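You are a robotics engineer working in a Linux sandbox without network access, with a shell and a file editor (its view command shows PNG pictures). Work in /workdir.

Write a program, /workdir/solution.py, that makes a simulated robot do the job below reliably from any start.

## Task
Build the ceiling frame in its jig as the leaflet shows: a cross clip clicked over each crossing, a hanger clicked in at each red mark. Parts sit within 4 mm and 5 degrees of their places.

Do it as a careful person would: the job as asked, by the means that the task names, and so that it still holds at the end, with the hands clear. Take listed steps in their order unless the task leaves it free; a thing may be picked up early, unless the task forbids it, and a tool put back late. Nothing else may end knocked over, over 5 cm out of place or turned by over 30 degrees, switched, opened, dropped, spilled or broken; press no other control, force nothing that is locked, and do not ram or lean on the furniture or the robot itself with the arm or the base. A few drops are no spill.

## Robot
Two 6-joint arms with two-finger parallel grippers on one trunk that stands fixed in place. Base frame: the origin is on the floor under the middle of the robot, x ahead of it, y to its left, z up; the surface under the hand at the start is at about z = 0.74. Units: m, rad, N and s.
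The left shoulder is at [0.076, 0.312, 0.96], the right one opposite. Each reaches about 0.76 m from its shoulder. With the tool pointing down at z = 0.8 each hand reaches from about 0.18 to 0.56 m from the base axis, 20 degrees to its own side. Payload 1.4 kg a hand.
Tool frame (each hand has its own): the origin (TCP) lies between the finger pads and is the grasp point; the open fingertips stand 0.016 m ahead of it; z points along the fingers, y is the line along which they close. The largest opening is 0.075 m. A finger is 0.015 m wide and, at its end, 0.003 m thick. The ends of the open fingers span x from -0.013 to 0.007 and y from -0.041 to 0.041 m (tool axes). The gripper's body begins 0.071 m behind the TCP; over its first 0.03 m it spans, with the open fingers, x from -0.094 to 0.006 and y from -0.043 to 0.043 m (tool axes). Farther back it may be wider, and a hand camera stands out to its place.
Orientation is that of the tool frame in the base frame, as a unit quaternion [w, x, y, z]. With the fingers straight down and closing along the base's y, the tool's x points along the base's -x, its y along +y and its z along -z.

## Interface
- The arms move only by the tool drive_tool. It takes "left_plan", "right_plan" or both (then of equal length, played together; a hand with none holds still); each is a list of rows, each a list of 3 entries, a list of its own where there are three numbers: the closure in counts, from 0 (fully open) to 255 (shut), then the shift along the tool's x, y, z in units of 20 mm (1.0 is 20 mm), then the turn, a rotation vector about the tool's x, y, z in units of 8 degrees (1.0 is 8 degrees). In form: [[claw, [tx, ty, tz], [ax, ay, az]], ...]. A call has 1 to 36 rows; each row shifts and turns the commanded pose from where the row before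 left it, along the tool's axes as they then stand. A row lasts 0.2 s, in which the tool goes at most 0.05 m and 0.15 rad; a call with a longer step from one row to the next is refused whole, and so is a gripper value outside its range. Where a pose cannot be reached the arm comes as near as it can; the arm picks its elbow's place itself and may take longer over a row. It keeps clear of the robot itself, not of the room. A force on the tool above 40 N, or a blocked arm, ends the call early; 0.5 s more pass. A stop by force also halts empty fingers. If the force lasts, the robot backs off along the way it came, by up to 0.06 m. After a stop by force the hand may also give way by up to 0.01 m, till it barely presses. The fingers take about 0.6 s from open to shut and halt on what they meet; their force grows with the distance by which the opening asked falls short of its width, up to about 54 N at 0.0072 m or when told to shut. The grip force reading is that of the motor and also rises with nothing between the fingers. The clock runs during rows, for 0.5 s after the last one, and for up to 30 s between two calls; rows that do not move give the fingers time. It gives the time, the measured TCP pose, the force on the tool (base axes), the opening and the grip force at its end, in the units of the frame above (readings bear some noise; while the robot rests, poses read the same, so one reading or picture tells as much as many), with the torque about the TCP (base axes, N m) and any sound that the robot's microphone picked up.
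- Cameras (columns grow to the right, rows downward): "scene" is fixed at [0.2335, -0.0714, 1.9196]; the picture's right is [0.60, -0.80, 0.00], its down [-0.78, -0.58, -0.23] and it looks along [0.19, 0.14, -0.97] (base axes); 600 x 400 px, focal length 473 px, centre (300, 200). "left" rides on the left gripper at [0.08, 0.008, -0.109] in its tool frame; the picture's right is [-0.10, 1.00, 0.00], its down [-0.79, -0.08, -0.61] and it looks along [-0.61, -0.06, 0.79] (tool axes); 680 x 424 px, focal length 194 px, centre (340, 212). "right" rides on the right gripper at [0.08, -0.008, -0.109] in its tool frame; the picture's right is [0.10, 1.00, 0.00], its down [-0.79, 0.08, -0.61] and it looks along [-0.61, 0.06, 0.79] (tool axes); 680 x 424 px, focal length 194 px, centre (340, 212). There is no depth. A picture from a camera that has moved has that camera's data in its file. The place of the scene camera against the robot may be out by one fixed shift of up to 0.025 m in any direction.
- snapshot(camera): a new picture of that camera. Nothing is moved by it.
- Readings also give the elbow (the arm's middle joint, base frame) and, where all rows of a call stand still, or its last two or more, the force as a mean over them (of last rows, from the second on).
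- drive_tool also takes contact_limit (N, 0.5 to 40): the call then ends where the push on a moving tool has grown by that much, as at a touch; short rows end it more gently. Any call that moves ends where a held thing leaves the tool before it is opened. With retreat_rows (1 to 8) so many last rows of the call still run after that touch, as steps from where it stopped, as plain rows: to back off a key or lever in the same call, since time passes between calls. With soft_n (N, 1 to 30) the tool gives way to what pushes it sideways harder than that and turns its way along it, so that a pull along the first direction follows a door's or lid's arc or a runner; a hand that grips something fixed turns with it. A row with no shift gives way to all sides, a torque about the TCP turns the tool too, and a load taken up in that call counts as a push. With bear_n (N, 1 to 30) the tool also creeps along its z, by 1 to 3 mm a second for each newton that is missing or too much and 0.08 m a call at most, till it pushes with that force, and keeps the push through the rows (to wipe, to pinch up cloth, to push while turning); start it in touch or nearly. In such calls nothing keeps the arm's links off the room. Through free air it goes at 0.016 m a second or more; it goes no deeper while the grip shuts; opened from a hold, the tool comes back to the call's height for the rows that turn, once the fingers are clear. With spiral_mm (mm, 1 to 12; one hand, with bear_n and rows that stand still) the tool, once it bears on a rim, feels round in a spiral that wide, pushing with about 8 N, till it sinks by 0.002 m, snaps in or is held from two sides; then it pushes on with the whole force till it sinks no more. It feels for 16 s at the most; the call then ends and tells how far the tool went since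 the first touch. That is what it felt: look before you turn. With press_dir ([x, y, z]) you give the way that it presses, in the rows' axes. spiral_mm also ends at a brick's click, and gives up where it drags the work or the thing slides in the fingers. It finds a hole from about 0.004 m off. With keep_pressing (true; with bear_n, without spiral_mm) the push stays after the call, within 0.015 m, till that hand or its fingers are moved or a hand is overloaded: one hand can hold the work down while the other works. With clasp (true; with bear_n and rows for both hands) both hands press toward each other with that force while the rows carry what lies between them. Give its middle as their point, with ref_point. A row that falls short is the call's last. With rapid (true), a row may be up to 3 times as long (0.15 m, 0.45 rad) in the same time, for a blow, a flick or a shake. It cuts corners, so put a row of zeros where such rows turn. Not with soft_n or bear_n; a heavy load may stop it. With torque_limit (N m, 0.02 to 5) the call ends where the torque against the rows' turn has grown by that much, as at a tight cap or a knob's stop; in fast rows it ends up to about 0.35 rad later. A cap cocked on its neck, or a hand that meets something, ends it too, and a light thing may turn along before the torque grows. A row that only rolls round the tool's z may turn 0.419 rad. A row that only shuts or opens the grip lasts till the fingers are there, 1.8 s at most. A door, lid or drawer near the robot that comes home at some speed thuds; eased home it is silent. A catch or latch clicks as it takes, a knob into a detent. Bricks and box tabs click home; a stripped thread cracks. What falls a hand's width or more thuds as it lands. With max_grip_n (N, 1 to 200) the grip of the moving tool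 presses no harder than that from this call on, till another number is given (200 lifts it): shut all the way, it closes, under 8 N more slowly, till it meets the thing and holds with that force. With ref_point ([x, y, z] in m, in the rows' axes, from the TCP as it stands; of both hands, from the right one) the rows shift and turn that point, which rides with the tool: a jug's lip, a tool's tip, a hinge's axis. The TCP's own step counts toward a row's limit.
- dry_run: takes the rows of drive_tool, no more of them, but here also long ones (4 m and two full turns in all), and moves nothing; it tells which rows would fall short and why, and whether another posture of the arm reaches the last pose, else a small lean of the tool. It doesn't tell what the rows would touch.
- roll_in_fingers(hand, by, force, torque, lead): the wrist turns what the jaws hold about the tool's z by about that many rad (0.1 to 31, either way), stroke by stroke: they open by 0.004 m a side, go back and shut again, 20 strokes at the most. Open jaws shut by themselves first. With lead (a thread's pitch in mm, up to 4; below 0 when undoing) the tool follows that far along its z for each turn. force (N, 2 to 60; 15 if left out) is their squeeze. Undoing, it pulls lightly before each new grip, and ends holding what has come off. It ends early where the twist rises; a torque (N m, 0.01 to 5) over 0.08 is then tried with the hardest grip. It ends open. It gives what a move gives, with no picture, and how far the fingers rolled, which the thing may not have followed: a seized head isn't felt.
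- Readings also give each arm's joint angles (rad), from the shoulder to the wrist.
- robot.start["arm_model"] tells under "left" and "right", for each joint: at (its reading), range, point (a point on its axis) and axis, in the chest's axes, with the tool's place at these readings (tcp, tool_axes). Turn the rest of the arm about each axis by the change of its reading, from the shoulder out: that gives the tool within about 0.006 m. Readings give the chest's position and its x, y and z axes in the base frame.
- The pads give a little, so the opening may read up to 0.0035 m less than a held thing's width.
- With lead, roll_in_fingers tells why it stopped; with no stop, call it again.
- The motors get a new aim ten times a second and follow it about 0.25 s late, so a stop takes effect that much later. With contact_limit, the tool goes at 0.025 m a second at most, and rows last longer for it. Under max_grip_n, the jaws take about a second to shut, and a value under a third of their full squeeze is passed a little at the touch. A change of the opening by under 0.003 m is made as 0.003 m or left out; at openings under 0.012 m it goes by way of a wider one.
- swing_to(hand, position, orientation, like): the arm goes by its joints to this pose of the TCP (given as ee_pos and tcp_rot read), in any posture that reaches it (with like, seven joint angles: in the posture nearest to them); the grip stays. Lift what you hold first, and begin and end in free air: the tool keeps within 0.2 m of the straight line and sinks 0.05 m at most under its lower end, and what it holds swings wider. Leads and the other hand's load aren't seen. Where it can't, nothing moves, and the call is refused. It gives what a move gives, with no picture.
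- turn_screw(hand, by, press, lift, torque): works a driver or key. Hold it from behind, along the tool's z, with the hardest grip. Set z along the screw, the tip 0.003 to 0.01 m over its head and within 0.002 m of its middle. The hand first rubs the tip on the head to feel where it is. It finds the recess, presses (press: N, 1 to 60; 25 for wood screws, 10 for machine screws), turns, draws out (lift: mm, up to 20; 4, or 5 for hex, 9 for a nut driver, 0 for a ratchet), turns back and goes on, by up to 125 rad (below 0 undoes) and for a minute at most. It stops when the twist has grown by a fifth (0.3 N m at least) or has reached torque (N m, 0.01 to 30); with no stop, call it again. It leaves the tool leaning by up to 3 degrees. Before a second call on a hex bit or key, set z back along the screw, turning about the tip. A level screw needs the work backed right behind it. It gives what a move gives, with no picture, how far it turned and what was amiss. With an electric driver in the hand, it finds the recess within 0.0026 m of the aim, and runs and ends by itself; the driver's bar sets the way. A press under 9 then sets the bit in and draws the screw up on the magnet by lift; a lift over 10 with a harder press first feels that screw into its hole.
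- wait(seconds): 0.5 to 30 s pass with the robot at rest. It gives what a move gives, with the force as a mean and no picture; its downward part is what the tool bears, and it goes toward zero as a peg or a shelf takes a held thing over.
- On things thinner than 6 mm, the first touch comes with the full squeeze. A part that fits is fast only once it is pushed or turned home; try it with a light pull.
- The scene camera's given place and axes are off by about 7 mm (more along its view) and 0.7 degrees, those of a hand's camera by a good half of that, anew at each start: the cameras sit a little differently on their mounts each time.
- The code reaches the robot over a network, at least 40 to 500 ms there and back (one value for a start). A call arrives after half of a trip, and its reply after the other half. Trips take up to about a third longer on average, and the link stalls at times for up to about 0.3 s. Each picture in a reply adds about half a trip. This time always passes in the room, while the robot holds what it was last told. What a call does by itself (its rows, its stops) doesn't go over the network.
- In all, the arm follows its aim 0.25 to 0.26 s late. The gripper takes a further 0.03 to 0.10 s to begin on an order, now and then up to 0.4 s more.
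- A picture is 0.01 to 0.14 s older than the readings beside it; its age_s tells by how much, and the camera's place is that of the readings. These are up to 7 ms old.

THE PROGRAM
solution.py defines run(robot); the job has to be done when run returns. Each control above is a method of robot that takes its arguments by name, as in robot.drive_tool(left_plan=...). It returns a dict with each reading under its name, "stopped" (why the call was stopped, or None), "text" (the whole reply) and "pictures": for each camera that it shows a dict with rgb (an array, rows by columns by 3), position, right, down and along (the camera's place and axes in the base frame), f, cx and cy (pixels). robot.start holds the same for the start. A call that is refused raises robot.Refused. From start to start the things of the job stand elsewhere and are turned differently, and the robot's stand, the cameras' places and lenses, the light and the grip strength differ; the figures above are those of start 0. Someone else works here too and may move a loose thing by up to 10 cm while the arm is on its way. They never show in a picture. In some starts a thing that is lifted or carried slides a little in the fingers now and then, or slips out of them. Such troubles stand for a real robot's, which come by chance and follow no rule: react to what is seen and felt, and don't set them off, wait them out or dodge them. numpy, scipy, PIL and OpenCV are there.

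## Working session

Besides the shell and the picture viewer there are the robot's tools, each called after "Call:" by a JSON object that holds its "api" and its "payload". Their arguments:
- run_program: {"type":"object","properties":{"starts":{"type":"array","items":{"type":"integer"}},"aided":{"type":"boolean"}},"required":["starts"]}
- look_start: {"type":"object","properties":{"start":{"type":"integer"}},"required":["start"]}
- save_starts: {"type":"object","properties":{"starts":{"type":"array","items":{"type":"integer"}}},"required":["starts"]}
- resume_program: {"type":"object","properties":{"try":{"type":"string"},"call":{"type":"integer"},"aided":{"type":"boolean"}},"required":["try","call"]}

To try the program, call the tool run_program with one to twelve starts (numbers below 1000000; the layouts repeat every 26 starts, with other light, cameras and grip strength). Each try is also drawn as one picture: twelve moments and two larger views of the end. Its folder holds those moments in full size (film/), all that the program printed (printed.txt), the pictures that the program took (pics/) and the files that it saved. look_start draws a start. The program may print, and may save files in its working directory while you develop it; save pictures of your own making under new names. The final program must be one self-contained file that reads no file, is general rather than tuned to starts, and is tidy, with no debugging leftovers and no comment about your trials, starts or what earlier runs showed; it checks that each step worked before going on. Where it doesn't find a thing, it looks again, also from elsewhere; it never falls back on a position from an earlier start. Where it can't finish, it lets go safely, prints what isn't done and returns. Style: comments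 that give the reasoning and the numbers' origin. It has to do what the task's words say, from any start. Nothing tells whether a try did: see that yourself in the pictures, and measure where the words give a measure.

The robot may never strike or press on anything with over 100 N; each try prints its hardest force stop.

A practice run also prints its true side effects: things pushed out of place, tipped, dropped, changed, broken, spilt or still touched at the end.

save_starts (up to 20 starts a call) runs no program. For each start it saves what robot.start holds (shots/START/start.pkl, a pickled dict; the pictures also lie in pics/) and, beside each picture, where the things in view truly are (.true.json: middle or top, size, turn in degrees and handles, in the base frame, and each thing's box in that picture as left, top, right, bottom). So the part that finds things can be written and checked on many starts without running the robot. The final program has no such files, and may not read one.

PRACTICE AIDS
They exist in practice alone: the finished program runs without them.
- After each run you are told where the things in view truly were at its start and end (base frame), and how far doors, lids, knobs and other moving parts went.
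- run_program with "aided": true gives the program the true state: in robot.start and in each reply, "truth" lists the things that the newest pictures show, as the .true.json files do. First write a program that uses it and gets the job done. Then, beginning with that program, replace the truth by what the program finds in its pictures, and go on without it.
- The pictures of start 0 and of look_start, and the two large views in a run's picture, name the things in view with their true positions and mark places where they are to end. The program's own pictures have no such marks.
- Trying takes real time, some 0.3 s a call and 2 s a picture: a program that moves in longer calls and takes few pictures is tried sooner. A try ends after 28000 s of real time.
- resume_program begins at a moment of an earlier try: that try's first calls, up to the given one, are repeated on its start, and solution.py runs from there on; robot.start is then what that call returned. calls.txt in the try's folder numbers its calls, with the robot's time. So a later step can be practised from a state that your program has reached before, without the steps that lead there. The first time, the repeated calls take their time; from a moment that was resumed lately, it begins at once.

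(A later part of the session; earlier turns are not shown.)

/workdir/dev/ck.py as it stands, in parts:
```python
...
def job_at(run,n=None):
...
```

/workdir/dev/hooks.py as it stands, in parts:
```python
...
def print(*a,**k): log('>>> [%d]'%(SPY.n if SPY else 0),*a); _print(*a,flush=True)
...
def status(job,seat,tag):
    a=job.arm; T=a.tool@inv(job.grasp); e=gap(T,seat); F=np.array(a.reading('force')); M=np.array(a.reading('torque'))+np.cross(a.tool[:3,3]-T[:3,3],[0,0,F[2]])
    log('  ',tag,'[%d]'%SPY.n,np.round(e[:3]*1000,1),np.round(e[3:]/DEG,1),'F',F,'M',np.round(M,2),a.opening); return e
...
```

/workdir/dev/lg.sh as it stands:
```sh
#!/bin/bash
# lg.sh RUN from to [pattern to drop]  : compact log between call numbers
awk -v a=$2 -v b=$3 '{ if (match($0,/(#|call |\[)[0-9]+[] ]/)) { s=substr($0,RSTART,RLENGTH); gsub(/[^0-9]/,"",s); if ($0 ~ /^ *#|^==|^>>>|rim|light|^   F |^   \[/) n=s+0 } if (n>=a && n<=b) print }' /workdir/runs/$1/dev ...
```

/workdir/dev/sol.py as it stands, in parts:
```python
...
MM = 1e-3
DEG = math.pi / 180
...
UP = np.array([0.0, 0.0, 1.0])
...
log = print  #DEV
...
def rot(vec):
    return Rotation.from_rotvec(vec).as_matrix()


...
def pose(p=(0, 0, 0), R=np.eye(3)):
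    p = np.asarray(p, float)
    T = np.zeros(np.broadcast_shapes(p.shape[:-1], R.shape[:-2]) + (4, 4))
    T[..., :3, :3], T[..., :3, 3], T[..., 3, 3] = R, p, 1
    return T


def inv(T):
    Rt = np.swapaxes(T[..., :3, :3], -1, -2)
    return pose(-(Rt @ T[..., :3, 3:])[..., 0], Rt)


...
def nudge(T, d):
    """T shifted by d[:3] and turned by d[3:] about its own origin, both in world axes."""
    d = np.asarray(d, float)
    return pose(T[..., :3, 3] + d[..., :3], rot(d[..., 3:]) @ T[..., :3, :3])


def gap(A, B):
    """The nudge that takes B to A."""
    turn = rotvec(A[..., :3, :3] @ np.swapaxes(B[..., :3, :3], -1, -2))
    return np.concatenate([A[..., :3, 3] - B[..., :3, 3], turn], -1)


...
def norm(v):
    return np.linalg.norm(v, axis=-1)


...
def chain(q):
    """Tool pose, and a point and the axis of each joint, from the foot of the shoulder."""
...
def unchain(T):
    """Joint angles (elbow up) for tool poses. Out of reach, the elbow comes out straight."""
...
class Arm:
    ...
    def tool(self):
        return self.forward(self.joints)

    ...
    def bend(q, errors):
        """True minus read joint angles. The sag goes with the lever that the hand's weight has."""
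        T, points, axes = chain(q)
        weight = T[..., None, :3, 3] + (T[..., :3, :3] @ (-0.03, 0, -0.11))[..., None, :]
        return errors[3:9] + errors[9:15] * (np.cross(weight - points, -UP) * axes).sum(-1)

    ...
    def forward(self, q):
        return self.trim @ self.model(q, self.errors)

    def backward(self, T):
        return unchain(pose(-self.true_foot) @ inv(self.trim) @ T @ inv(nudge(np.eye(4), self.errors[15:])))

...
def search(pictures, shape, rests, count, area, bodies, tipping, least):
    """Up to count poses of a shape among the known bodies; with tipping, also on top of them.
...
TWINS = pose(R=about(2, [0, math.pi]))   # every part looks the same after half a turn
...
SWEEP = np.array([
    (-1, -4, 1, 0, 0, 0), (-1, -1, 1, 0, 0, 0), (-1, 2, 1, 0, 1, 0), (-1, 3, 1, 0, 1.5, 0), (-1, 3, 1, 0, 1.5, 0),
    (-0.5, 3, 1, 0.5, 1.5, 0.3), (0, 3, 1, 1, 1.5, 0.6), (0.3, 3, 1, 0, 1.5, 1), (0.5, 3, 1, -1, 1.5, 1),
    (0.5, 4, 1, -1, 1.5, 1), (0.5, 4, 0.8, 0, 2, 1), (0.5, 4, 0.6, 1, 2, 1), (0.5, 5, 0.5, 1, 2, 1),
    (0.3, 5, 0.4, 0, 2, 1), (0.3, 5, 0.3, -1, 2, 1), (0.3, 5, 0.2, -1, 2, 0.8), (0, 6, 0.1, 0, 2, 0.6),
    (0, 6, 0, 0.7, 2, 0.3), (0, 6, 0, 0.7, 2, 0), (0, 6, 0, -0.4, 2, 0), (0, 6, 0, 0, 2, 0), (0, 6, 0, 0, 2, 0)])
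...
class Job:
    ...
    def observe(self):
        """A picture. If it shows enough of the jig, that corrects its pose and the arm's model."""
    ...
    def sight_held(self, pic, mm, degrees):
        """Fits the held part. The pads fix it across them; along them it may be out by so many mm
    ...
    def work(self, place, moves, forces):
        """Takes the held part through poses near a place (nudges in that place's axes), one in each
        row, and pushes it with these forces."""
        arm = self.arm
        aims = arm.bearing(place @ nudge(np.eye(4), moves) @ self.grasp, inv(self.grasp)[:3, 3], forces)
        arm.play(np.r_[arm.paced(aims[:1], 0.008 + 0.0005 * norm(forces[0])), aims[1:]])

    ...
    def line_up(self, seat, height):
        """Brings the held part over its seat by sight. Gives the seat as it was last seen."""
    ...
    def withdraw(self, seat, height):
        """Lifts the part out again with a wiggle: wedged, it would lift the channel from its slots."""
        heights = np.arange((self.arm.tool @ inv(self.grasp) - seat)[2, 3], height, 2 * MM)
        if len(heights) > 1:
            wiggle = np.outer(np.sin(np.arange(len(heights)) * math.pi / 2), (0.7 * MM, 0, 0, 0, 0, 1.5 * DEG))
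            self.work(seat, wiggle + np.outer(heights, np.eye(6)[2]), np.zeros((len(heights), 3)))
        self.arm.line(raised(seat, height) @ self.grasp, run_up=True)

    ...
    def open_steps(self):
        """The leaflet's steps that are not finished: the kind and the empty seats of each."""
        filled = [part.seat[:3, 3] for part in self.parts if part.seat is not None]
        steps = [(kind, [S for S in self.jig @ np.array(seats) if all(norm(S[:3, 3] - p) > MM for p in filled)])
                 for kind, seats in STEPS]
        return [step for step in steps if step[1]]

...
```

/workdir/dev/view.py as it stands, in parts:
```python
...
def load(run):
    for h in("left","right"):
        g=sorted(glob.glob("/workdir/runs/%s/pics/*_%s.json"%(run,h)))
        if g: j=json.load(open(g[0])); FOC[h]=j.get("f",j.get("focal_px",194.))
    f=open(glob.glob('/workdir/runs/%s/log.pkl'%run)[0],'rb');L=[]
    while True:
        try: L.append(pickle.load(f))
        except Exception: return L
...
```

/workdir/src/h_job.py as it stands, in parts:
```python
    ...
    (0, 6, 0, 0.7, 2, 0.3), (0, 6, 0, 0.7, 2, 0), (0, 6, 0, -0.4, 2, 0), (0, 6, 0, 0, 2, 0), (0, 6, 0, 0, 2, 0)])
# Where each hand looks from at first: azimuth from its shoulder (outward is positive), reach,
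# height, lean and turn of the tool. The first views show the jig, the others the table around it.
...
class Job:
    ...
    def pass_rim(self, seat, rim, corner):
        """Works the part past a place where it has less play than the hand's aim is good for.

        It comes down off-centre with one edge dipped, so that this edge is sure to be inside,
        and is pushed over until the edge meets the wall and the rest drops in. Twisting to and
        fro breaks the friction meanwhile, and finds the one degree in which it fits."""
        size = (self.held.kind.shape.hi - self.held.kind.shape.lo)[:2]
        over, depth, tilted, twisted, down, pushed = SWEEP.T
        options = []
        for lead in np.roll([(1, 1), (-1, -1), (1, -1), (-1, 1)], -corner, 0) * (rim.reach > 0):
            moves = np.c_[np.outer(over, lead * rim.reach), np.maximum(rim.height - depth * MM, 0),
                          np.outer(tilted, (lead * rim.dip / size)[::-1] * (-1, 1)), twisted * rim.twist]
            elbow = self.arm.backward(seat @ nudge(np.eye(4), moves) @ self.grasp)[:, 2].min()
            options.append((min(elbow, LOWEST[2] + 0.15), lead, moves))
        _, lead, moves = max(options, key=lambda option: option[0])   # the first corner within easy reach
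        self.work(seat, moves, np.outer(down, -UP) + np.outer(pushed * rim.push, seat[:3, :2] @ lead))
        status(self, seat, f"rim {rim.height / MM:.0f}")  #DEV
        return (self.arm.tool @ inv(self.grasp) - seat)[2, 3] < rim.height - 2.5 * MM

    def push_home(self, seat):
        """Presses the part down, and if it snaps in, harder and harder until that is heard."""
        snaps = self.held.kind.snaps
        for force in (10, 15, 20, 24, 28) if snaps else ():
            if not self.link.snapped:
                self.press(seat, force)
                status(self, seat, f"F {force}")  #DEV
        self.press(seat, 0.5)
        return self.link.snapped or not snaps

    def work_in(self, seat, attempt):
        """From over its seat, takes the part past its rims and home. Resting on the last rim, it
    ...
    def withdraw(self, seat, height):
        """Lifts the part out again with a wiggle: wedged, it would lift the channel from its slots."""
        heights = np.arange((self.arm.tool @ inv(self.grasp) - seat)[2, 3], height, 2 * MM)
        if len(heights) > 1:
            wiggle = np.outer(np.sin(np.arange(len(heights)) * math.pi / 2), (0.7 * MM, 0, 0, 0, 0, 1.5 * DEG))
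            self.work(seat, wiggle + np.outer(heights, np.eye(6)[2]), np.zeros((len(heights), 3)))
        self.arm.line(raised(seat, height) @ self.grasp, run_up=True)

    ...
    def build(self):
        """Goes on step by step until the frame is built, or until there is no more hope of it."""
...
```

```bash
cd /workdir && dev/lg.sh 022_start98 690 800 "#[0-9]" | head -90
```

```text
picked 0.014 [0.1 -0.6 -3.1 -1.7 -0.1 0.3]
== call 692 t 1505 : stepped, seated 11/15
to seat [60. -62. 31.] up 1.0 lean 13
 aim [-3.3 0.1 1.7 0.2 -0.4 0.3] worst 3.4 1.9 seat [0.5 -0.9]
 aim [-1.5 0.8 -0.6 0.1 -0. -0.4] worst 1.8 0.7 seat [0.6 -1.]
== call 697 t 1516 : aimed, seated 11/15
 rim 17 [698] [-1. -0.9 4.5] [-0.7 0.6 0.1] F [-1.5 -0.2 -0.2] M [-0.02 0.01 -0.02] 0.014
 rim 5 [699] [-1. -0.2 3.7] [0. 0.3 0.3] F [-2.1 -0.1 3.9] M [-0.01 -0.05 -0.04] 0.014
 light [700] [-1.4 -0.4 3.] [-0. 0.2 0.] F [-0.9 -0.4 5.] M [0.01 -0.02 0.02] 0.014
 seen [-1.1 -0.1 3.3 0.3 -0.7 0.9] 1.4 3.6
 F 10 [702] [-0.7 -1.4 3.1] [-0. 0.2 0.4] F [-0.3 -0.2 10.1] M [0.02 -0.06 0.02] 0.014
 F 15 [703] [-1.5 -1.2 2.5] [-0.2 0.5 0.4] F [-3.8 -1.2 15.1] M [0.17 -0.2 0.06] 0.014
 F 20 [704] [-1.6 -2.5 2.2] [-0.4 0.3 0.3] F [-1.5 -0.1 21.8] M [0.11 -0.15 -0.02] 0.014
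 F 24 [705] [-2.3 -2. 1.5] [-0.3 0.5 0.3] F [-3. -1.9 24.5] M [0.21 -0.3 0.] 0.014
 F 28 [706] [-3.1 -3.6 -1.8] [-0.9 1.1 0.1] F [-5. -2.9 27.] M [0.22 -0.49 0.] 0.014
 rim 5 [708] [0.3 0.1 3.9] [-0.6 -0.3 0.2] F [-1.9 -0.3 3.3] M [-0.02 0.02 -0.01] 0.014
 light [709] [0.2 0.6 4.] [-0.6 -0.4 0.2] F [1.1 1.8 3.6] M [0. -0. -0.01] 0.014
 seen [-0.4 1.2 3.6 -0.4 -0.7 0.5] 1.5 3.9
 F 10 [711] [-1.2 0.6 2.2] [-0.5 -0.2 0.4] F [-2.1 0. 9.7] M [0.05 -0.06 0.04] 0.014
 F 15 [712] [-1.2 -0.5 2.] [-0.5 0. 0.3] F [-0.8 -0.4 16.3] M [0.15 -0.2 0.03] 0.014
 F 20 [713] [-1.7 -0.5 1.4] [-0.7 0.2 0.4] F [-5.3 -2.3 20.7] M [0.24 -0.36 0.03] 0.014
 F 24 [714] [-2.1 -1.4 0.9] [-0.7 0.2 0.3] F [-1.7 -0.8 26.7] M [0.28 -0.3 0.01] 0.014
 F 28 [715] [-5.1 -1.2 -2.9] [-1. 0.6 0.3] F [-4.8 -2.5 28.7] M [0.35 -0.38 0.1] 0.014
 aim [1.3 -2.1 0.5 -0.1 1.4 -0.1] worst 2.5 1.0 seat [-0.3 0.2]
 aim [0.6 -0.5 2.2 0. -0. 0.4] worst 0.9 2.2 seat [-0.3 -0.1]
== call 721 t 1565 : aimed, seated 11/15
 rim 17 [722] [-0.6 -0.2 3.] [-0.8 0. -0.1] F [1.7 1. 1.2] M [-0.03 -0.03 0.01] 0.014
 rim 5 [723] [0.7 -1.6 2.7] [-0.9 -0.2 0.] F [0. -1.4 3.3] M [-0.01 -0.03 0.] 0.014
 light [724] [0.4 -1.4 2.3] [-0.8 -0.4 0.] F [-2.7 -1.4 5.4] M [0. -0.06 -0.03] 0.014
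 seen [0.5 -0.7 3. -0.7 -1.6 0.5] 1.0 3.7
 F 10 [726] [0.2 -2.3 2.3] [-1. -0.3 0.4] F [-4.9 -1.3 10.9] M [0.12 -0.14 0.05] 0.014
 F 15 [727] [-0.1 -2.5 2.] [-0.9 -0.2 0.4] F [-0.7 -0.6 17.3] M [0.08 -0.1 -0.02] 0.014
 F 20 [728] [-0.5 -2.7 1.5] [-1.1 -0.2 0.4] F [-2.9 -1.3 21.4] M [0.2 -0.26 0.01] 0.014
 F 24 [729] [-0.7 -3.3 1.2] [-1.2 -0.1 0.4] F [-2.2 -1.3 25.5] M [0.22 -0.29 0.] 0.014
 F 28 [730] [-3.4 -4.7 -2.7] [-1.4 0.5 0.4] F [-2.6 -1.4 29.] M [0.27 -0.41 0.] 0.014
 rim 5 [732] [-0.1 0.7 3.2] [-0.1 -0.1 0.4] F [-3.3 -1.8 4.6] M [0.02 -0.06 0.] 0.014
 light [733] [0.1 0.4 3.5] [-0. -0.3 0.3] F [0.2 0.6 7.] M [-0.01 -0.05 0.05] 0.014
 seen [0.2 -0.4 3.3 0.1 -0.5 0.3] 0.6 3.5
 F 10 [735] [-0.3 -1.2 2.2] [-0.5 -0.1 0.2] F [-2.7 -1.4 10.9] M [0.02 -0.07 0.04] 0.014
 F 15 [736] [-0.3 -2.1 1.7] [-0.6 0.1 0.1] F [-3.2 -3.6 16.9] M [0.12 -0.23 -0.01] 0.014
 F 20 [737] [-1.3 -1.3 1.5] [-0.6 -0. 0.2] F [-0.3 -0.6 21.6] M [0.15 -0.19 0.05] 0.014
 F 24 [738] [-0.7 -2.7 0.9] [-0.9 0.4 0.3] F [-6. -2.2 25.4] M [0.24 -0.41 0.02] 0.014
 F 28 [739] [-3.3 -3.7 -2.5] [-1.2 0.7 0.2] F [-4.4 -3.1 28.3] M [0.27 -0.37 0.01] 0.014
 aim [0. -0.2 -2.3 -0.1 0.5 -0.4] worst 0.4 2.5 seat [-0.2 -0.4]
== call 743 t 1610 : aimed, seated 11/15
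 rim 17 [744] [-0.6 -0.3 3.7] [-0.7 0.1 -0.2] F [0.2 0.1 0.7] M [-0.02 0.01 -0.01] 0.014
 rim 5 [745] [-0.5 -0.5 3.1] [-0.1 0.1 0.1] F [-1.9 -0.7 1.9] M [0.01 -0.04 -0.01] 0.014
 light [746] [-0.6 -0.5 3.1] [-0.1 0.1 0.1] F [0.4 -0.2 4.] M [-0.01 -0.02 -0.04] 0.014
 seen [-0.9 0.4 3.6 -0. -0.2 0.4] 1.1 3.6
 F 10 [748] [-0.8 -1.2 2.2] [-0.1 -0.2 0.] F [-4.1 -1.7 11.2] M [-0.01 -0.08 0.02] 0.014
 [749] heard: snap
 F 15 [749] [-1.6 -0.2 1.6] [-0.6 -0. 0.2] F [-1.4 -0.7 15.2] M [0.24 -0.42 0.] 0.014
== call 752 t 1633 : stepped, seated 12/15
picking hanger right [0.333, -0.434, 0.753] lean 21 [-3. 0. 75.] 12
picked 0.0112 [-0.6 -0.4 -0.5 0.5 -1.9 -0.7]
== call 762 t 1651 : stepped, seated 12/15
to stopover [-112. 265. 0.] up 1.0 lean 77
== call 770 t 1669 : stepped, seated 12/15
picking hanger left [0.324, 0.22, 0.793] lean 15 [0. 0. 45.] 15
picked 0.014 [0.1 -0.7 -0.2 1.2 -0.4 -0.4]
== call 780 t 1692 : stepped, seated 12/15
to seat [60. 62. 31.] up 1.0 lean 14
 aim [-5.1 -1.5 9.3 0.2 0.4 0.1] worst 5.4 9.5 seat [-0.5 0.3]
 aim [0.2 -0.5 1.5 -0. -0.2 -0.1] worst 0.5 1.5 seat [-0.3 0.6]
== call 785 t 1703 : aimed, seated 12/15
 rim 17 [786] [2.1 2.2 16.7] [0.1 -0.7 -0.1] F [0.3 0.3 5.9] M [-0.03 -0.07 -0.01] 0.014
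 aim [2. 0.6 2. -0.3 -0.9 0.4] worst 2.3 2.4 seat [-0.4 0.3]
 aim [1. -0.5 2.1 -0.1 -0.2 -0.1] worst 1.2 2.2 seat [-0.2 0.4]
== call 792 t 1718 : aimed, seated 12/15
 rim 17 [793] [-0.8 -0.4 3.1] [-0.1 0.7 0.1] F [2.9 -1.7 -0.4] M [0.04 -0.03 -0.02] 0.014
 rim 5 [794] [0.2 0.3 1.6] [0.3 -0.1 0.2] F [-0.6 0.5 3.4] M [-0.02 -0.05 0.01] 0.014
 light [795] [0.5 0.6 1.5] [0.1 -0.3 0.3] F [1.4 -1.5 5.6] M [-0.01 -0.04 0.02] 0.014
 seen [0.6 0.3 2.8 0. -0.7 0.3] 0.8 3.0
 F 10 [797] [-0.4 0.5 0.7] [0.2 -0.3 0.1] F [1.8 -2. 11.7] M [0.02 0.03 0.] 0.014
 [798] heard: snap
 F 15 [798] [-1.3 1.1 -2.1] [0.4 0.2 -0.] F [-2.8 0.4 17.2] M [-0.09 -0.35 0.03] 0.014
```

```bash
cd /workdir && cat dev/ck.py; cat dev/t_rim.py | head -40; sed -n 70,100p dev/hooks.py; cat build.py
```

```text
from view import *
import sol
_K={'s':SHORTS,'l':LONGS,'c':CLIPS,'h':HANGERS}
def job_at(run,n=None):
    fs=sorted(glob.glob('/workdir/runs/%s/ck*.pkl'%run),key=lambda f:int(f.split('ck')[-1][:-4]))
    if n is not None: fs=[f for f in fs if int(f.split('ck')[-1][:-4])<=n]
    st=pickle.load(open(fs[-1],'rb')); L=load(run)
    class R: start=[r for r in L if r[0]=='call' and r[2]!='snapshot' and r[1]<=(n or st['n'])][-1][4]
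    job=Job(R); job.jig,job.leaflet,job.grasp,job.grip=st['jig'],st['leaflet'],st['grasp'],st['grip']; job.arm=job.arms[st['arm']]
    for d in st['parts']:
        p=Part(_K[d['kind']],d['pose']); p.__dict__.update(d,kind=p.kind); job.parts.append(p)
    job.held=None if st['held'] is None else job.parts[st['held']]
    for a,d in zip(job.arms,st['arms']): a.__dict__.update(d)
    return job,L
from view import *
import re,os
for run in sys.argv[1:]:
    L=load(run); calls={r[1]:r for r in L if r[0]=='call'}
    txt=open('/workdir/runs/%s/dev.txt'%run).read().split('\n')
    att=0; aim=None; lean_=None
    print('=====',run)
    for l in txt:
        if l.startswith('picking'): pk=l
        if l.startswith('to seat'): att=0; lean_=l
        if l.startswith('  aim'): aim=l
        m=re.match(r'\s+rim 28 \[(\d+)\] \[(.*?)\] \[(.*?)\]',l)
        if m:
            n=int(m[1]); 
            if n>800: break
            e=np.array(m[2].split(),float)
            def rel(n):
                tr=calls[n][4].get('truth')
                if not tr: return None
                cl=[t for t in tr if t['name'][0]=='g' and t['centre'][2]>.78]; lo=[t for t in tr if t['name'][0]=='l' and t['centre'][2]>.77]; sh=[t for t in tr if t['name'][0]=='s']
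                if not cl or not lo: return None
                c=cl[0]; l_=min(lo,key=lambda t:abs(t['centre'][0]-c['centre'][0])); s=min(sh,key=lambda t:abs(t['centre'][1]-c['centre'][1]))
                return '%3.0f %3.0f z%3.0f yaw %3.0f tilt %d'%((c['centre'][0]-l_['centre'][0])*1e3,(c['centre'][1]-s['centre'][1])*1e3,(c['centre'][2]-.775)*1e3,(c['yaw']-l_['yaw']+180)%180-90,c['tilt'])
            a=np.array(re.search(r'\[(.*?)\]',aim)[1].split(),float)
            print(n,pk.split()[2][0],pk[pk.rindex('['):].replace(' ',''),lean_.split()[-1],'att',att,'est %4.1f %4.1f %4.1f yaw %4.1f'%(a[0],a[1],a[2]+35.7,a[5]),'| true',rel(n-1),'| end',rel(n),'| est',e,'PASS' if e[2]<25.2 else '')
            att+=1
    if SPY and (SPY.n>CAP[0] or _time.time()-SPY.t0>CAP[1]): raise SystemExit('dev cap')
    return _drive(self,call,**arguments)
Link.move=_drive2; CAP=[1500,6000]
import sys,glob,re
mode=sys.argv[1] if len(sys.argv)>1 else 'lib'
src=''.join(open(f).read() for f in sorted(glob.glob('/workdir/src/*.py')))
open('/workdir/dev/sol.py','w').write(src)
if mode=='final':
    out=[l for l in src.split('\n') if '#DEV' not in l]
    open('/workdir/solution.py','w').write('\n'.join(out))
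elif mode!='lib':
    open('/workdir/solution.py','w').write(src+'\n'+open('/workdir/dev/hooks.py').read()+'\n'+(open(mode).read() if mode!='dev' else ''))
```

```bash
cd /workdir/dev && export OMP_NUM_THREADS=1 OPENBLAS_NUM_THREADS=1 && python ../build.py >/dev/null; cat > t_lead.py <<'E'
from ck import *
run=sys.argv[1]
for n in map(int,sys.argv[2:]):
    job,L=job_at(run,n-1); calls={r[1]:r for r in L if r[0]=='call'}
    arm=job.arm; kind=job.held.kind
    seats=[S@t for k,ss in job.open_steps() if k is kind for S in ss for t in TWINS]
    T=arm.tool@inv(job.grasp); seat=min(seats,key=lambda S:norm(gap(S,T)*[1,1,1,.1,.1,.1]))
    rim=kind.rims[0]; size=(kind.shape.hi-kind.shape.lo)[:2]
    over,depth,tilted,twisted,down,pushed=SWEEP.T
    out=[]
    for lead in np.array([(1,1),(-1,-1)])*(rim.reach>0):
        moves=np.c_[np.outer(over,lead*rim.reach),np.maximum(rim.height-depth*MM,0),np.outer(tilted,(lead*rim.dip/size)[::-1]*(-1,1)),twisted*rim.twist]
        q=arm.backward(seat@nudge(np.eye(4),moves)@job.grasp)
        out.append((np.round(seat[:3,:2]@lead,1),round(q[:,2].min(),2)))
    rows=calls[n][3][arm.hand+'_plan']; C=chain(arm.aim)[0]; path=[]
    for c,t,a in rows:
        C=C@pose(np.array(t)*.02,rot(np.array(a)*8*DEG)); r=unchain(C); P=arm.forward(r+arm.bend(r,arm.errors))@inv(job.grasp)
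        e=gap(P,seat); path.append((round(e[0]*1e3,1),round(e[2]*1e3,1),round(e[4]/DEG,1)))
    print(n,out,'start',np.round(gap(T,seat)[:3]*1e3,1)); print('   ',' '.join('%.0f/%.0f/%.0f'%p for p in path))
E
python t_lead.py 022_start98 532 568 584 600 609 650 657 439 481
```

```text
532 [(array([-1.,  0.,  0.]), np.float64(0.24)), (array([ 1., -0.,  0.]), np.float64(0.78))] start [-0.3  0.5 33.2]
    -0/32/-3 -2/32/-6 -2/29/-6 -5/21/-5 -7/18/-5 -7/18/-5 2/20/-6 11/22/-8 22/26/-10 22/26/-10 22/25/-10 21/22/-8 22/22/-7 22/21/-7 22/21/-6 22/20/-6 17/19/-4 11/16/-2 3/14/-0 -4/13/1 -4/13/1 -4/13/1 -4/13/1
568 [(array([ 1., -0.,  0.]), np.float64(0.78)), (array([-1.,  0.,  0.]), np.float64(0.24))] start [ 0.8  1.4 36.3]
    0/34/-3 -3/32/-6 -3/29/-6 -6/21/-5 -7/18/-5 -7/18/-5 2/20/-6 11/22/-8 22/26/-10 22/26/-10 22/25/-10 21/22/-8 21/22/-7 21/21/-7 21/21/-6 22/20/-6 16/19/-4 11/16/-2 3/14/-0 -5/13/1 -5/13/1 -5/13/1 -5/13/1
584 [(array([ 1., -0.,  0.]), np.float64(0.8)), (array([-1.,  0.,  0.]), np.float64(0.24))] start [ 0.  -0.4 38.5]
    -0/35/-3 -2/32/-6 -2/29/-6 -5/21/-5 -7/18/-5 -7/18/-5 2/20/-6 11/23/-8 22/26/-10 22/26/-10 22/25/-10 21/22/-8 22/22/-7 22/21/-7 21/21/-6 22/21/-6 17/19/-4 11/16/-2 3/14/-0 -5/13/1 -4/13/1 -5/13/1 -5/13/1
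600 [(array([ 1., -0.,  0.]), np.float64(0.72)), (array([-1.,  0.,  0.]), np.float64(0.24))] start [-3.8  4.  35.4]
    -2/35/-1 -1/34/-2 -1/33/-4 -2/32/-5 -3/32/-6 -3/29/-6 -6/21/-5 -7/18/-5 -7/18/-5 2/20/-6 10/22/-8 22/26/-10 22/26/-10 22/25/-10 21/22/-8 21/22/-7 21/21/-7 21/21/-6 21/20/-6 16/19/-4 10/16/-2 3/14/-0 -5/13/1 -5/13/1 -5/13/1 -5/13/1
609 [(array([ 1., -0.,  0.]), np.float64(0.78)), (array([-1.,  0.,  0.]), np.float64(0.24))] start [ 0.1 -0.9 36.5]
    -0/34/-3 -2/32/-6 -2/29/-6 -5/21/-5 -7/18/-5 -7/18/-5 2/20/-6 11/23/-8 22/26/-10 22/26/-10 23/25/-10 21/22/-8 22/22/-7 22/21/-7 22/21/-6 22/21/-6 17/19/-4 11/16/-2 3/14/-0 -5/13/1 -4/13/1 -4/13/1 -4/13/1
650 [(array([ 1., -0.,  0.]), np.float64(0.68)), (array([-1.,  0.,  0.]), np.float64(0.24))] start [ 0.3  1.  35.7]
    0/34/-3 -3/32/-6 -3/29/-6 -6/21/-5 -8/18/-5 -8/18/-5 1/20/-6 10/22/-8 20/26/-10 21/26/-10 21/25/-10 20/22/-8 20/22/-7 20/21/-7 20/21/-6 20/20/-6 15/19/-4 10/16/-2 2/14/-0 -5/13/1 -5/13/1 -5/13/1 -5/13/1
657 [(array([ 1., -0.,  0.]), np.float64(0.72)), (array([-1.,  0.,  0.]), np.float64(0.24))] start [-0.5  0.2 34.3]
    -1/33/-3 -4/32/-6 -4/29/-6 -6/21/-5 -8/18/-5 -8/18/-5 1/20/-6 9/22/-8 20/26/-10 21/26/-10 21/25/-10 19/22/-8 20/22/-7 20/21/-7 20/21/-6 20/21/-6 15/19/-4 9/16/-2 2/15/-0 -6/13/1 -6/13/1 -6/13/1 -6/13/1
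439 [(array([-1.,  0.,  0.]), np.float64(0.63)), (array([ 1., -0.,  0.]), np.float64(0.99))] start [-0.7  0.8 34.9]
    1/33/3 1/32/6 1/29/6 0/22/6 -0/20/6 -0/20/6 -9/19/8 -17/19/9 -28/20/11 -28/19/11 -28/18/11 -29/16/10 -30/16/9 -30/15/9 -30/15/8 -30/14/8 -25/14/6 -20/14/4 -12/14/2 -5/15/1 -5/15/1 -5/15/1 -5/15/1
481 [(array([ 1., -0.,  0.]), np.float64(0.94)), (array([-1.,  0.,  0.]), np.float64(0.5))] start [-0.1 -0.5 34.6]
    -1/33/-3 -3/32/-6 -3/29/-6 -5/22/-5 -6/20/-5 -6/20/-5 3/22/-7 12/24/-8 22/28/-10 23/27/-10 23/26/-10 23/24/-9 23/24/-8 23/23/-7 23/22/-7 23/22/-6 18/21/-5 12/18/-3 5/17/-1 -3/15/1 -2/15/0 -2/15/0 -2/15/0
```

```bash
cd /workdir && cat > dev/t_rimstat.py <<'E'
import re,glob,sys,collections,numpy as np
C=collections.Counter(); bad=[]
for f in sorted(sum([glob.glob('/workdir/runs/%s*/dev.txt'%p) for p in sys.argv[1:]],[])):
    seat=None
    for l in open(f):
        if l.startswith('picking'): kind=l.split()[1]
        if l.startswith('to seat'): seat=l.strip(); tries=0; C[kind,'seatings']+=1
        m=re.match(r'\s+rim (\d+) \[(\d+)\] \[(.*?)\] \[(.*?)\]',l)
        if m:
            e=np.array(m[3].split(),float); h=int(m[1])
            r='high' if e[2]>h-2.8 and h>12 else 'off' if np.abs(e[:2]).max()>5.5 else 'ok'
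            C[kind,h,r]+=1
            if r!='ok' and h>12: bad.append((f.split('/')[-2],m[2],kind,r,re.sub(' +',' ',seat[8:]),e))
        if re.match(r'\s+F 28',l): C[kind,'F28']+=1
for k in sorted(C,key=str): print(k,C[k])
for b in bad: print(*b)
E
python dev/t_rimstat.py 019 020 022
```

```text
('clip', 'seatings') 142
('clip', 10, 'off') 20
('clip', 10, 'ok') 142
('clip', 28, 'high') 4
('clip', 28, 'off') 21
('clip', 28, 'ok') 131
('hanger', 'F28') 29
('hanger', 'seatings') 87
('hanger', 17, 'high') 4
('hanger', 17, 'ok') 99
('hanger', 5, 'ok') 115
('long', 'seatings') 45
('long', 10, 'off') 4
('long', 10, 'ok') 54
('short', 'seatings') 70
('short', 10, 'off') 2
('short', 10, 'ok') 68
019_start34 262 clip off [-60. 125. 20.] up 1.0 lean 2 [-6.1  1.  16.5]
019_start34 397 clip off [ 60. -125. 20.] up 1.0 lean 16 [-7.3  0.6 14.9]
019_start37 208 clip off [ -60. -125. 20.] up 1.0 lean 29 [-0.4  7.2 12.7]
019_start53 306 clip high [ 60. -125. 20.] up 1.0 lean 15 [-0.7  3.2 30.2]
019_start57 184 clip high [ -60. -125. 20.] up 1.0 lean 26 [-0.7  3.1 28.4]
019_start57 413 clip off [60. 0. 20.] up 1.0 lean 29 [-7.7 -0.8 15.8]
019_start57 543 hanger high [ 60. -62. 31.] up 1.0 lean 13 [-0.2  0.4 16.9]
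019_start58 586 hanger high [-60. 62. 31.] up 1.0 lean 0 [-0.5  1.5 20.7]
019_start62 511 clip off [ 60. -125. 20.] up 1.0 lean 13 [ 8.   0.5 17.6]
019_start62 521 clip off [ 60. -125. 20.] up 1.0 lean 13 [-6.1 -0.4 21.5]
019_start62 528 clip off [ 60. -125. 20.] up 1.0 lean 13 [ 8.2 -0.6 14.9]
019_start62 537 clip off [ 60. -125. 20.] up 1.0 lean 13 [-9.6  3.6 17.4]
019_start62 597 clip off [ 60. -125. 20.] up 1.0 lean 15 [-7.1  0.5 18.4]
019_start62 655 clip high [ 60. -125. 20.] up 1.0 lean 15 [ 4.9 -8.1 28.6]
022_start38 305 clip high [60. 0. 20.] up 1.0 lean 15 [-3.6  2.1 28.5]
022_start39 276 clip off [60. 0. 20.] up 1.0 lean 30 [-0.5  6.  12. ]
022_start41 263 clip off [60. 0. 20.] up 1.0 lean 1 [-7.8 -3.9 14.3]
022_start72 346 clip off [ -60. -125. 20.] up 1.0 lean 29 [-0.6  6.3 11.1]
022_start72 607 clip off [60. 0. 20.] up 1.0 lean 22 [ 8.1  3.7 15. ]
022_start79 195 clip off [ -60. -125. 20.] up 1.0 lean 29 [ 0.1  6.5 12.7]
022_start84 433 hanger high [ 60. -62. 31.] up 1.0 lean 14 [ 0.8  1.5 17.2]
022_start98 350 clip off [ -60. -125. 20.] up 1.0 lean 30 [-1.1  7.  11.1]
022_start98 532 clip off [60. 0. 20.] up 1.0 lean 22 [ 7.8  2.3 17.9]
022_start98 568 clip off [60. 0. 20.] up 1.0 lean 21 [ 8.1  2.4 14.2]
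022_start98 584 clip off [60. 0. 20.] up 1.0 lean 21 [ 7.8  2.4 15.2]
022_start98 600 clip off [60. 0. 20.] up 1.0 lean 21 [ 6.4  2.5 15. ]
022_start98 609 clip off [60. 0. 20.] up 1.0 lean 21 [ 8.2  3.2 16. ]
022_start98 650 clip off [60. 0. 20.] up 1.0 lean 21 [ 8.   1.9 14.5]
022_start98 786 hanger high [60. 62. 31.] up 1.0 lean 14 [ 2.1  2.2 16.7]
```

```bash
cd /workdir && ls runs/022_start98/ck5*.pkl && cat > /tmp/exp1.py <<'E'
CK[0]='022_start98/ck531.pkl'
def sweep(self,seat,rim,sign,fix):
    size = (self.held.kind.shape.hi - self.held.kind.shape.lo)[:2]
    over, depth, tilted, twisted, down, pushed = SWEEP.T
    lead=np.array([1,1])*(rim.reach>0)
    if (seat[:3,:2]@lead)[0]*sign<0: lead=-lead
    moves = np.c_[np.outer(over, lead * rim.reach), np.maximum(rim.height - depth * MM, 0),
                  np.outer(tilted, (lead * rim.dip / size)[::-1] * (-1, 1)), twisted * rim.twist]
    forces=np.outer(down, -UP) + np.outer(pushed * rim.push, seat[:3, :2] @ lead)
    self.work(seat,moves[:2],forces[:2]); status(self,seat,'  above'); log('      want',np.round(gap(seat@nudge(np.eye(4),moves[1]),seat)/np.repeat([MM,DEG],3),1))
    self.work(seat,moves[2:5],forces[2:5]); status(self,seat,'  mid')
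    self.sight_held(self.observe(),1.5,2); status(self,seat,'  mid seen')
    self.work(seat,moves[5:9],forces[5:9]); status(self,seat,'  pushed')
    self.work(seat,moves[9:],forces[9:]); status(self,seat,'  end')
def run(robot):
    self=Job(robot); kind=self.held.kind
    T=self.arm.tool@inv(self.grasp)
    seat=min([S@t for k,ss in self.open_steps() if k is kind for S in ss for t in TWINS],key=lambda S:norm(gap(S,T)*[1,1,1,.1,.1,.1]))
    height=kind.rims[0].height+8*MM; now=seat
    try:
        for k in range(4):
            if k: now=self.line_up(seat,height)
            sweep(self,now,kind.rims[0],1,False)
            self.withdraw(now,height)
    except BaseException: log(_tb.format_exc())
E
python build.py /tmp/exp1.py
```

```text
runs/022_start98/ck50.pkl
runs/022_start98/ck502.pkl
runs/022_start98/ck510.pkl
runs/022_start98/ck520.pkl
runs/022_start98/ck531.pkl
runs/022_start98/ck548.pkl
runs/022_start98/ck559.pkl
runs/022_start98/ck567.pkl
runs/022_start98/ck583.pkl
runs/022_start98/ck599.pkl
```

Call:
{"api": "resume_program", "payload": {"try": "022_start98", "call": 531, "aided": true}}

```text
start 98: the program ran to its end; ended at 1159 s after 10 calls; force stops 0; side effects: cf clip4 is still touched; picture: runs/023_start98/film.png
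truly, at the start (base frame, m): short ceiling channel middle [0.42, 0.212, 0.749], turned 4.0 degrees; short ceiling channel middle [0.45, 0.35, 0.749], turned 2.0 degrees; short ceiling channel middle [0.435, 0.493, 0.749], turned -149.0 degrees; long ceiling channel middle [0.465, -0.275, 0.749], turned -1.0 degrees; long ceiling channel middle [0.443, -0.344, 0.749], turned 0.0 degrees; gold cross clip middle [0.593, 0.247, 0.755], turned 55.0 degrees; gold cross clip middle [0.651, 0.154, 0.755], turned -126.0 degrees; gold cross clip middle [0.63, 0.0, 0.755], turned 129.0 degrees; gold cross clip middle [0.64, -0.077, 0.755], turned -7.0 degrees; gold cross clip middle [0.638, -0.152, 0.755], turned 158.0 degrees; gold cross clip middle [0.649, -0.226, 0.755], turned 1.0 degrees; ceiling hanger middle [0.371, -0.505, 0.753], turned -167.0 degrees; ceiling hanger middle [0.36, -0.416, 0.753], turned -10.0 degrees; ceiling hanger middle [0.496, -0.57, 0.753], turned -88.0 degrees; ceiling hanger middle [0.637, -0.517, 0.753], turned 13.0 degrees
truly, at the end (base frame, m): short ceiling channel middle [0.435, -0.025, 0.761], turned 0.0 degrees; short ceiling channel middle [0.435, 0.1, 0.761], turned 0.0 degrees; short ceiling channel middle [0.434, -0.149, 0.761], turned 180.0 degrees; long ceiling channel middle [0.494, -0.025, 0.779], turned 90.0 degrees; long ceiling channel middle [0.375, -0.026, 0.779], turned 90.0 degrees; gold cross clip middle [0.375, -0.025, 0.775], turned -1.0 degrees; gold cross clip middle [0.374, -0.149, 0.775], turned 179.0 degrees; gold cross clip middle [0.494, 0.1, 0.775], turned 179.0 degrees; gold cross clip middle [0.485, -0.019, 0.803], turned -2.0 degrees; gold cross clip middle [0.494, -0.149, 0.775], turned 0.0 degrees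; gold cross clip middle [0.375, 0.1, 0.775], turned 0.0 degrees; ceiling hanger middle [0.371, -0.505, 0.753], turned -167.0 degrees; ceiling hanger middle [0.36, -0.416, 0.753], turned -10.0 degrees; ceiling hanger middle [0.496, -0.57, 0.753], turned -88.0 degrees; ceiling hanger middle [0.637, -0.517, 0.753], turned 13.0 degrees; leaflet middle [0.826, 0.0, 0.873], turned -91.0 degrees
```

```bash
cd /workdir && cat runs/023_start98/dev.txt | sed -e 's/  */ /g' -e 's/\[ /[/g' | cut -c1-170 | grep -v "observe jig"
```

```text
 above [532] [1. -0.2 31. ] [-0.8 -5.7 -0.2] F [1.2 -0.7 2.5] M [0.02 0.09 -0.02] 0.0512
 want [-2.5 0.1 28.7 -0.3 -5.7 0. ]
 mid [533] [0.4 0.2 30.1] [-1.1 -6.2 -0.1] F [-1.2 0.9 2.1] M [-0.06 0.01 0.01] 0.0512
 #534 fit clip sc 0.81 seen 0.70 odd 0.6 [-0.1 -0.3 -0.2] [0. 0.5 -0.1]
 #534 fit clip sc 0.81 seen 0.70 odd 0.4 [-0.2 -0.5 -0.3] [-0. 0.6 -0.2]
 mid seen [534] [3.3 0.8 31. ] [-1.2 -5.8 -0. ] F [-1.2 0.9 2.1] M [-0.06 0.01 0.01] 0.0512
 pushed [535] [19.9 0.5 25.4] [-0.8 -9.1 -1.7] F [-5.5 3. -0.8] M [-0.08 -0.02 0. ] 0.0512
 end [536] [10.1 -0.4 18.7] [-0.2 -2. -0.2] F [-0.6 0.9 -1.6] M [-0.01 -0.06 -0.02] 0.0512
 #539 fit clip sc 0.84 seen 0.67 odd 1.7 [0.5 -3.6 1.3] [-5.9 -0.8 0.3]
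 #539 fit clip sc 0.83 seen 0.68 odd 1.1 [0.5 -3.6 1.3] [-6. -0.9 0.4]
 #539 sight_part long channel sc 0.64 seen 0.36 odd 1.2 [-1.2 0. 0.3] [-0.4 -0.2 0.1]
 #539 sight_part short channel sc 0.85 seen 0.29 odd 0.5 [-0.5 0.1 0.1] [-0.2 -0. -0. ]
 aim [-1. -6.6 2.9 -6. -1.1 0.1] worst 6.9 5.3 seat [-1. 0.7]
Traceback (most recent call last):
 File "solution.py", line 2148, in run
 if k: now=self.line_up(seat,height)
 ~~~~~~~~~~~~^^^^^^^^^^^^^
 File "solution.py", line 1832, in line_up
 arm.settle(raised(now, height) @ self.grasp, 1.5 * MM)
 ~~~~~~~~~~^^^^^^^^^^^^^^^^^^^^^^^^^^^^^^^^^^^^^^^^^^^^
 File "solution.py", line 758, in settle
 raise Trouble("the hand does not get to its place")
<run_path>.Trouble: the hand does not get to its place
```

```bash
cd /workdir/dev && export OMP_NUM_THREADS=1 OPENBLAS_NUM_THREADS=1 && cat > t_lead2.py <<'E'
from ck import *
import re
for f in sorted(sum([glob.glob('/workdir/runs/%s*/dev.txt'%p) for p in sys.argv[1:]],[])):
    run=f.split('/')[-2]; out=[]
    calls=None
    for l in open(f):
        if l.startswith('picking'): hand=l.split()[2] if l.split()[1]=='clip' else None
        if l.startswith('  aim'): aim=np.array(re.search(r'\[(.*?)\]',l)[1].split(),float)
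        m=re.match(r'\s+rim 28 \[(\d+)\] \[(.*?)\] \[(.*?)\]',l)
        if m:
            n=int(m[1]); e=np.array(m[2].split(),float)
            if calls is None: L=load(run); calls={r[1]:r for r in L if r[0]=='call'}
            rows=calls[n][3][hand+'_plan']; st=[calls[k][4] for k in range(n-1,0,-1) if k in calls and calls[k][2]!='snapshot'][0]
            w,x,y,z=st[hand+'_tcp_rot']; C=pose(st[hand+'_ee_pos'],Rotation.from_quat([x,y,z,w]).as_matrix()); P=[]
            for c,t,a in rows:
                C=C@pose(np.array(t)*.02,rot(np.array(a)*8*DEG)); P.append(C[0,3])
            lead=np.sign(P[-12]-P[-18])
            if abs(e[0])>5 or e[2]>25: print(run,n,'lead',lead,'aim x %.1f'%aim[0],'end',e,'elbow %.2f'%st[hand+'_joint angles'][3])
E
python t_lead2.py 018 019 020 022
```

```text
018_start27 306 lead -1.0 aim x 0.8 end [-2.   1.9 30.1] elbow 0.89
018_start36 366 lead 1.0 aim x 0.6 end [-5.9  0.1 17.4] elbow 2.05
018_start46 193 lead 1.0 aim x 0.2 end [ 8.8  3.5 13.2] elbow 1.11
018_start46 382 lead -1.0 aim x -1.6 end [-6.2  0.4 20. ] elbow 0.83
019_start34 262 lead 1.0 aim x -0.3 end [-6.1  1.  16.5] elbow 1.96
019_start34 397 lead -1.0 aim x 0.8 end [-7.3  0.6 14.9] elbow 0.67
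019_start53 306 lead -1.0 aim x -1.0 end [-0.7  3.2 30.2] elbow 0.91
019_start57 184 lead -1.0 aim x 1.2 end [-0.7  3.1 28.4] elbow 1.95
019_start57 413 lead -1.0 aim x 0.4 end [-7.7 -0.8 15.8] elbow 0.76
019_start62 511 lead 1.0 aim x 0.4 end [ 8.   0.5 17.6] elbow 0.65
019_start62 521 lead -1.0 aim x -1.0 end [-6.1 -0.4 21.5] elbow 0.59
019_start62 528 lead 1.0 aim x 0.3 end [ 8.2 -0.6 14.9] elbow 0.63
019_start62 537 lead -1.0 aim x -0.0 end [-9.6  3.6 17.4] elbow 0.60
019_start62 574 lead -1.0 aim x 0.6 end [ 5.3 -4.8 15.7] elbow 0.70
019_start62 597 lead -1.0 aim x 1.6 end [-7.1  0.5 18.4] elbow 0.69
019_start62 611 lead 1.0 aim x 0.2 end [ 5.5  1.4 16.8] elbow 0.67
019_start62 655 lead -1.0 aim x 0.0 end [ 4.9 -8.1 28.6] elbow 0.69
022_start38 305 lead -1.0 aim x 0.2 end [-3.6  2.1 28.5] elbow 0.95
022_start41 263 lead -1.0 aim x 0.4 end [-7.8 -3.9 14.3] elbow 0.91
022_start72 607 lead 1.0 aim x 0.1 end [ 8.1  3.7 15. ] elbow 0.79
022_start98 532 lead 1.0 aim x -0.4 end [ 7.8  2.3 17.9] elbow 0.74
022_start98 568 lead 1.0 aim x 1.0 end [ 8.1  2.4 14.2] elbow 0.73
022_start98 584 lead 1.0 aim x -0.0 end [ 7.8  2.4 15.2] elbow 0.74
022_start98 600 lead 1.0 aim x -3.3 end [ 6.4  2.5 15. ] elbow 0.56
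022_start98 609 lead 1.0 aim x 0.0 end [ 8.2  3.2 16. ] elbow 0.74
022_start98 650 lead 1.0 aim x 1.3 end [ 8.   1.9 14.5] elbow 0.59
```

```bash
cd /workdir && python - <<'E'
import re
p='src/h_job.py'; s=open(p).read()
old=s[s.index("        self.work(seat, moves, np.outer(down, -UP)"):s.index("    def push_home")]
new='''        forces = np.outer(down, -UP) + np.outer(pushed * rim.push, seat[:3, :2] @ lead)
        # A stretched arm may lag so much that the dipped edge lands on the rim. It then comes down farther over.
        for farther in (0, 1.2, 2.4):
            self.work(seat, moves[:DESCENT] - np.r_[farther * lead * rim.reach, np.zeros(4)], forces[:DESCENT])
            status(self, seat, f"down {rim.height / MM:.0f}")  #DEV
            if self.height_over(seat) < rim.height:
                break
        self.work(seat, moves[DESCENT:], forces[DESCENT:])
        status(self, seat, f"rim {rim.height / MM:.0f}")  #DEV
        return self.height_over(seat) < rim.height - 2.5 * MM

    def height_over(self, seat):
        return (self.arm.tool @ inv(self.grasp) - seat)[2, 3]

'''
s=s.replace(old,new)
s=s.replace("np.arange((self.arm.tool @ inv(self.grasp) - seat)[2, 3], height, 2 * MM)","np.arange(self.height_over(seat), height, 2 * MM)")
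s=s.replace("# Where each hand looks from at first","DESCENT = 5                       # so many of them bring the part down on the rim\n# Where each hand looks from at first")
open(p,'w').write(s)
E
cat > /tmp/exp_t.py <<'E'
CK[0]='%s/ck%s.pkl'
def run(robot):
    self=Job(robot); kind=self.held.kind
    T=self.arm.tool@inv(self.grasp)
    seat=min([S@t for k,ss in self.open_steps() if k is kind for S in ss for t in TWINS],key=lambda S:norm(gap(S,T)*[1,1,1,.1,.1,.1]))
    try:
        log('RESULT',self.work_in(seat,0))
    except BaseException: log(_tb.format_exc())
E
cat > dev/ex.sh <<'E'
#!/bin/bash
cd /workdir; printf "$(cat /tmp/exp_t.py)\n" $1 $2 > /tmp/exp.py; python build.py /tmp/exp.py
E
chmod +x dev/ex.sh; dev/ex.sh 022_start98 531; tail -9 solution.py | head -3
```

```text
CK[0]='022_start98/ck531.pkl'
def run(robot):
```

Call:
{"api": "resume_program", "payload": {"try": "022_start98", "call": 531, "aided": false}}

```text
start 98: the program ran to its end; ended at 1160 s after 9 calls; force stops 0; side effects: cf clip4 is still touched; picture: runs/024_start98/film.png
truly, at the start (base frame, m): short ceiling channel middle [0.42, 0.212, 0.749], turned 4.0 degrees; short ceiling channel middle [0.45, 0.35, 0.749], turned 2.0 degrees; short ceiling channel middle [0.435, 0.493, 0.749], turned -149.0 degrees; long ceiling channel middle [0.465, -0.275, 0.749], turned -1.0 degrees; long ceiling channel middle [0.443, -0.344, 0.749], turned 0.0 degrees; gold cross clip middle [0.593, 0.247, 0.755], turned 55.0 degrees; gold cross clip middle [0.651, 0.154, 0.755], turned -126.0 degrees; gold cross clip middle [0.63, 0.0, 0.755], turned 129.0 degrees; gold cross clip middle [0.64, -0.077, 0.755], turned -7.0 degrees; gold cross clip middle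 [0.638, -0.152, 0.755], turned 158.0 degrees; gold cross clip middle [0.649, -0.226, 0.755], turned 1.0 degrees; ceiling hanger middle [0.371, -0.505, 0.753], turned -167.0 degrees; ceiling hanger middle [0.36, -0.416, 0.753], turned -10.0 degrees; ceiling hanger middle [0.496, -0.57, 0.753], turned -88.0 degrees; ceiling hanger middle [0.637, -0.517, 0.753], turned 13.0 degrees
truly, at the end (base frame, m): short ceiling channel middle [0.436, -0.024, 0.761], turned 0.0 degrees; short ceiling channel middle [0.436, 0.1, 0.761], turned 0.0 degrees; short ceiling channel middle [0.436, -0.149, 0.761], turned 180.0 degrees; long ceiling channel middle [0.496, -0.025, 0.779], turned 90.0 degrees; long ceiling channel middle [0.376, -0.026, 0.779], turned 90.0 degrees; gold cross clip middle [0.376, -0.024, 0.776], turned -1.0 degrees; gold cross clip middle [0.376, -0.149, 0.775], turned 179.0 degrees; gold cross clip middle [0.496, 0.1, 0.775], turned 179.0 degrees; gold cross clip middle [0.496, -0.025, 0.775], turned -1.0 degrees; gold cross clip middle [0.496, -0.149, 0.775], turned 0.0 degrees; gold cross clip middle [0.376, 0.1, 0.775], turned 0.0 degrees; ceiling hanger middle [0.371, -0.505, 0.753], turned -167.0 degrees; ceiling hanger middle [0.36, -0.416, 0.753], turned -10.0 degrees; ceiling hanger middle [0.496, -0.57, 0.753], turned -88.0 degrees; ceiling hanger middle [0.637, -0.517, 0.753], turned 13.0 degrees; leaflet middle [0.826, 0.0, 0.873], turned -91.0 degrees
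```

```bash
cd /workdir; cat $(ls -d runs/* | tail -1)/dev.txt | sed -e 's/  */ /g' -e 's/\[ /[/g' | cut -c1-170 | grep -v "#[0-9]"
```

```text
 down 28 [532] [-2.2 1.8 24.5] [-0.3 -5.5 0. ] F [2.3 -1.1 2.8] M [-0. 0. 0.01] 0.0512
 rim 28 [533] [0.6 2.5 16.4] [0.5 0.3 0.5] F [-1.2 0.6 -1.1] M [-0.02 -0.07 0.13] 0.0512
 down 10 [534] [-0.3 0.9 8.9] [-3.6 0.6 1. ] F [0.8 -1.4 0.5] M [0.04 -0.03 0.19] 0.0512
 rim 10 [535] [-1.1 1. 2.1] [-0.4 0.5 0.8] F [-2.2 1. 0.2] M [-0.07 -0.06 0.17] 0.0512
 light [536] [-1.1 1.3 1.3] [-0.2 0.6 0.8] F [-3.7 3.1 1.5] M [-0.03 -0.08 0.21] 0.0512
 seen [-1.3 1.3 1.3 -0.5 1.1 0.7] 2.2 1.9
 F 10 [538] [-1.3 1.9 -1.2] [-0.1 0.6 0.6] F [0.2 -0.9 11.5] M [-0.04 -0.1 0.15] 0.0512
 [539] heard: snap
 F 15 [539] [-2.7 1.7 -3.9] [0.7 0.6 0.6] F [0.7 -0.8 14.2] M [-0.23 -0.31 0.07] 0.0512
RESULT True
```

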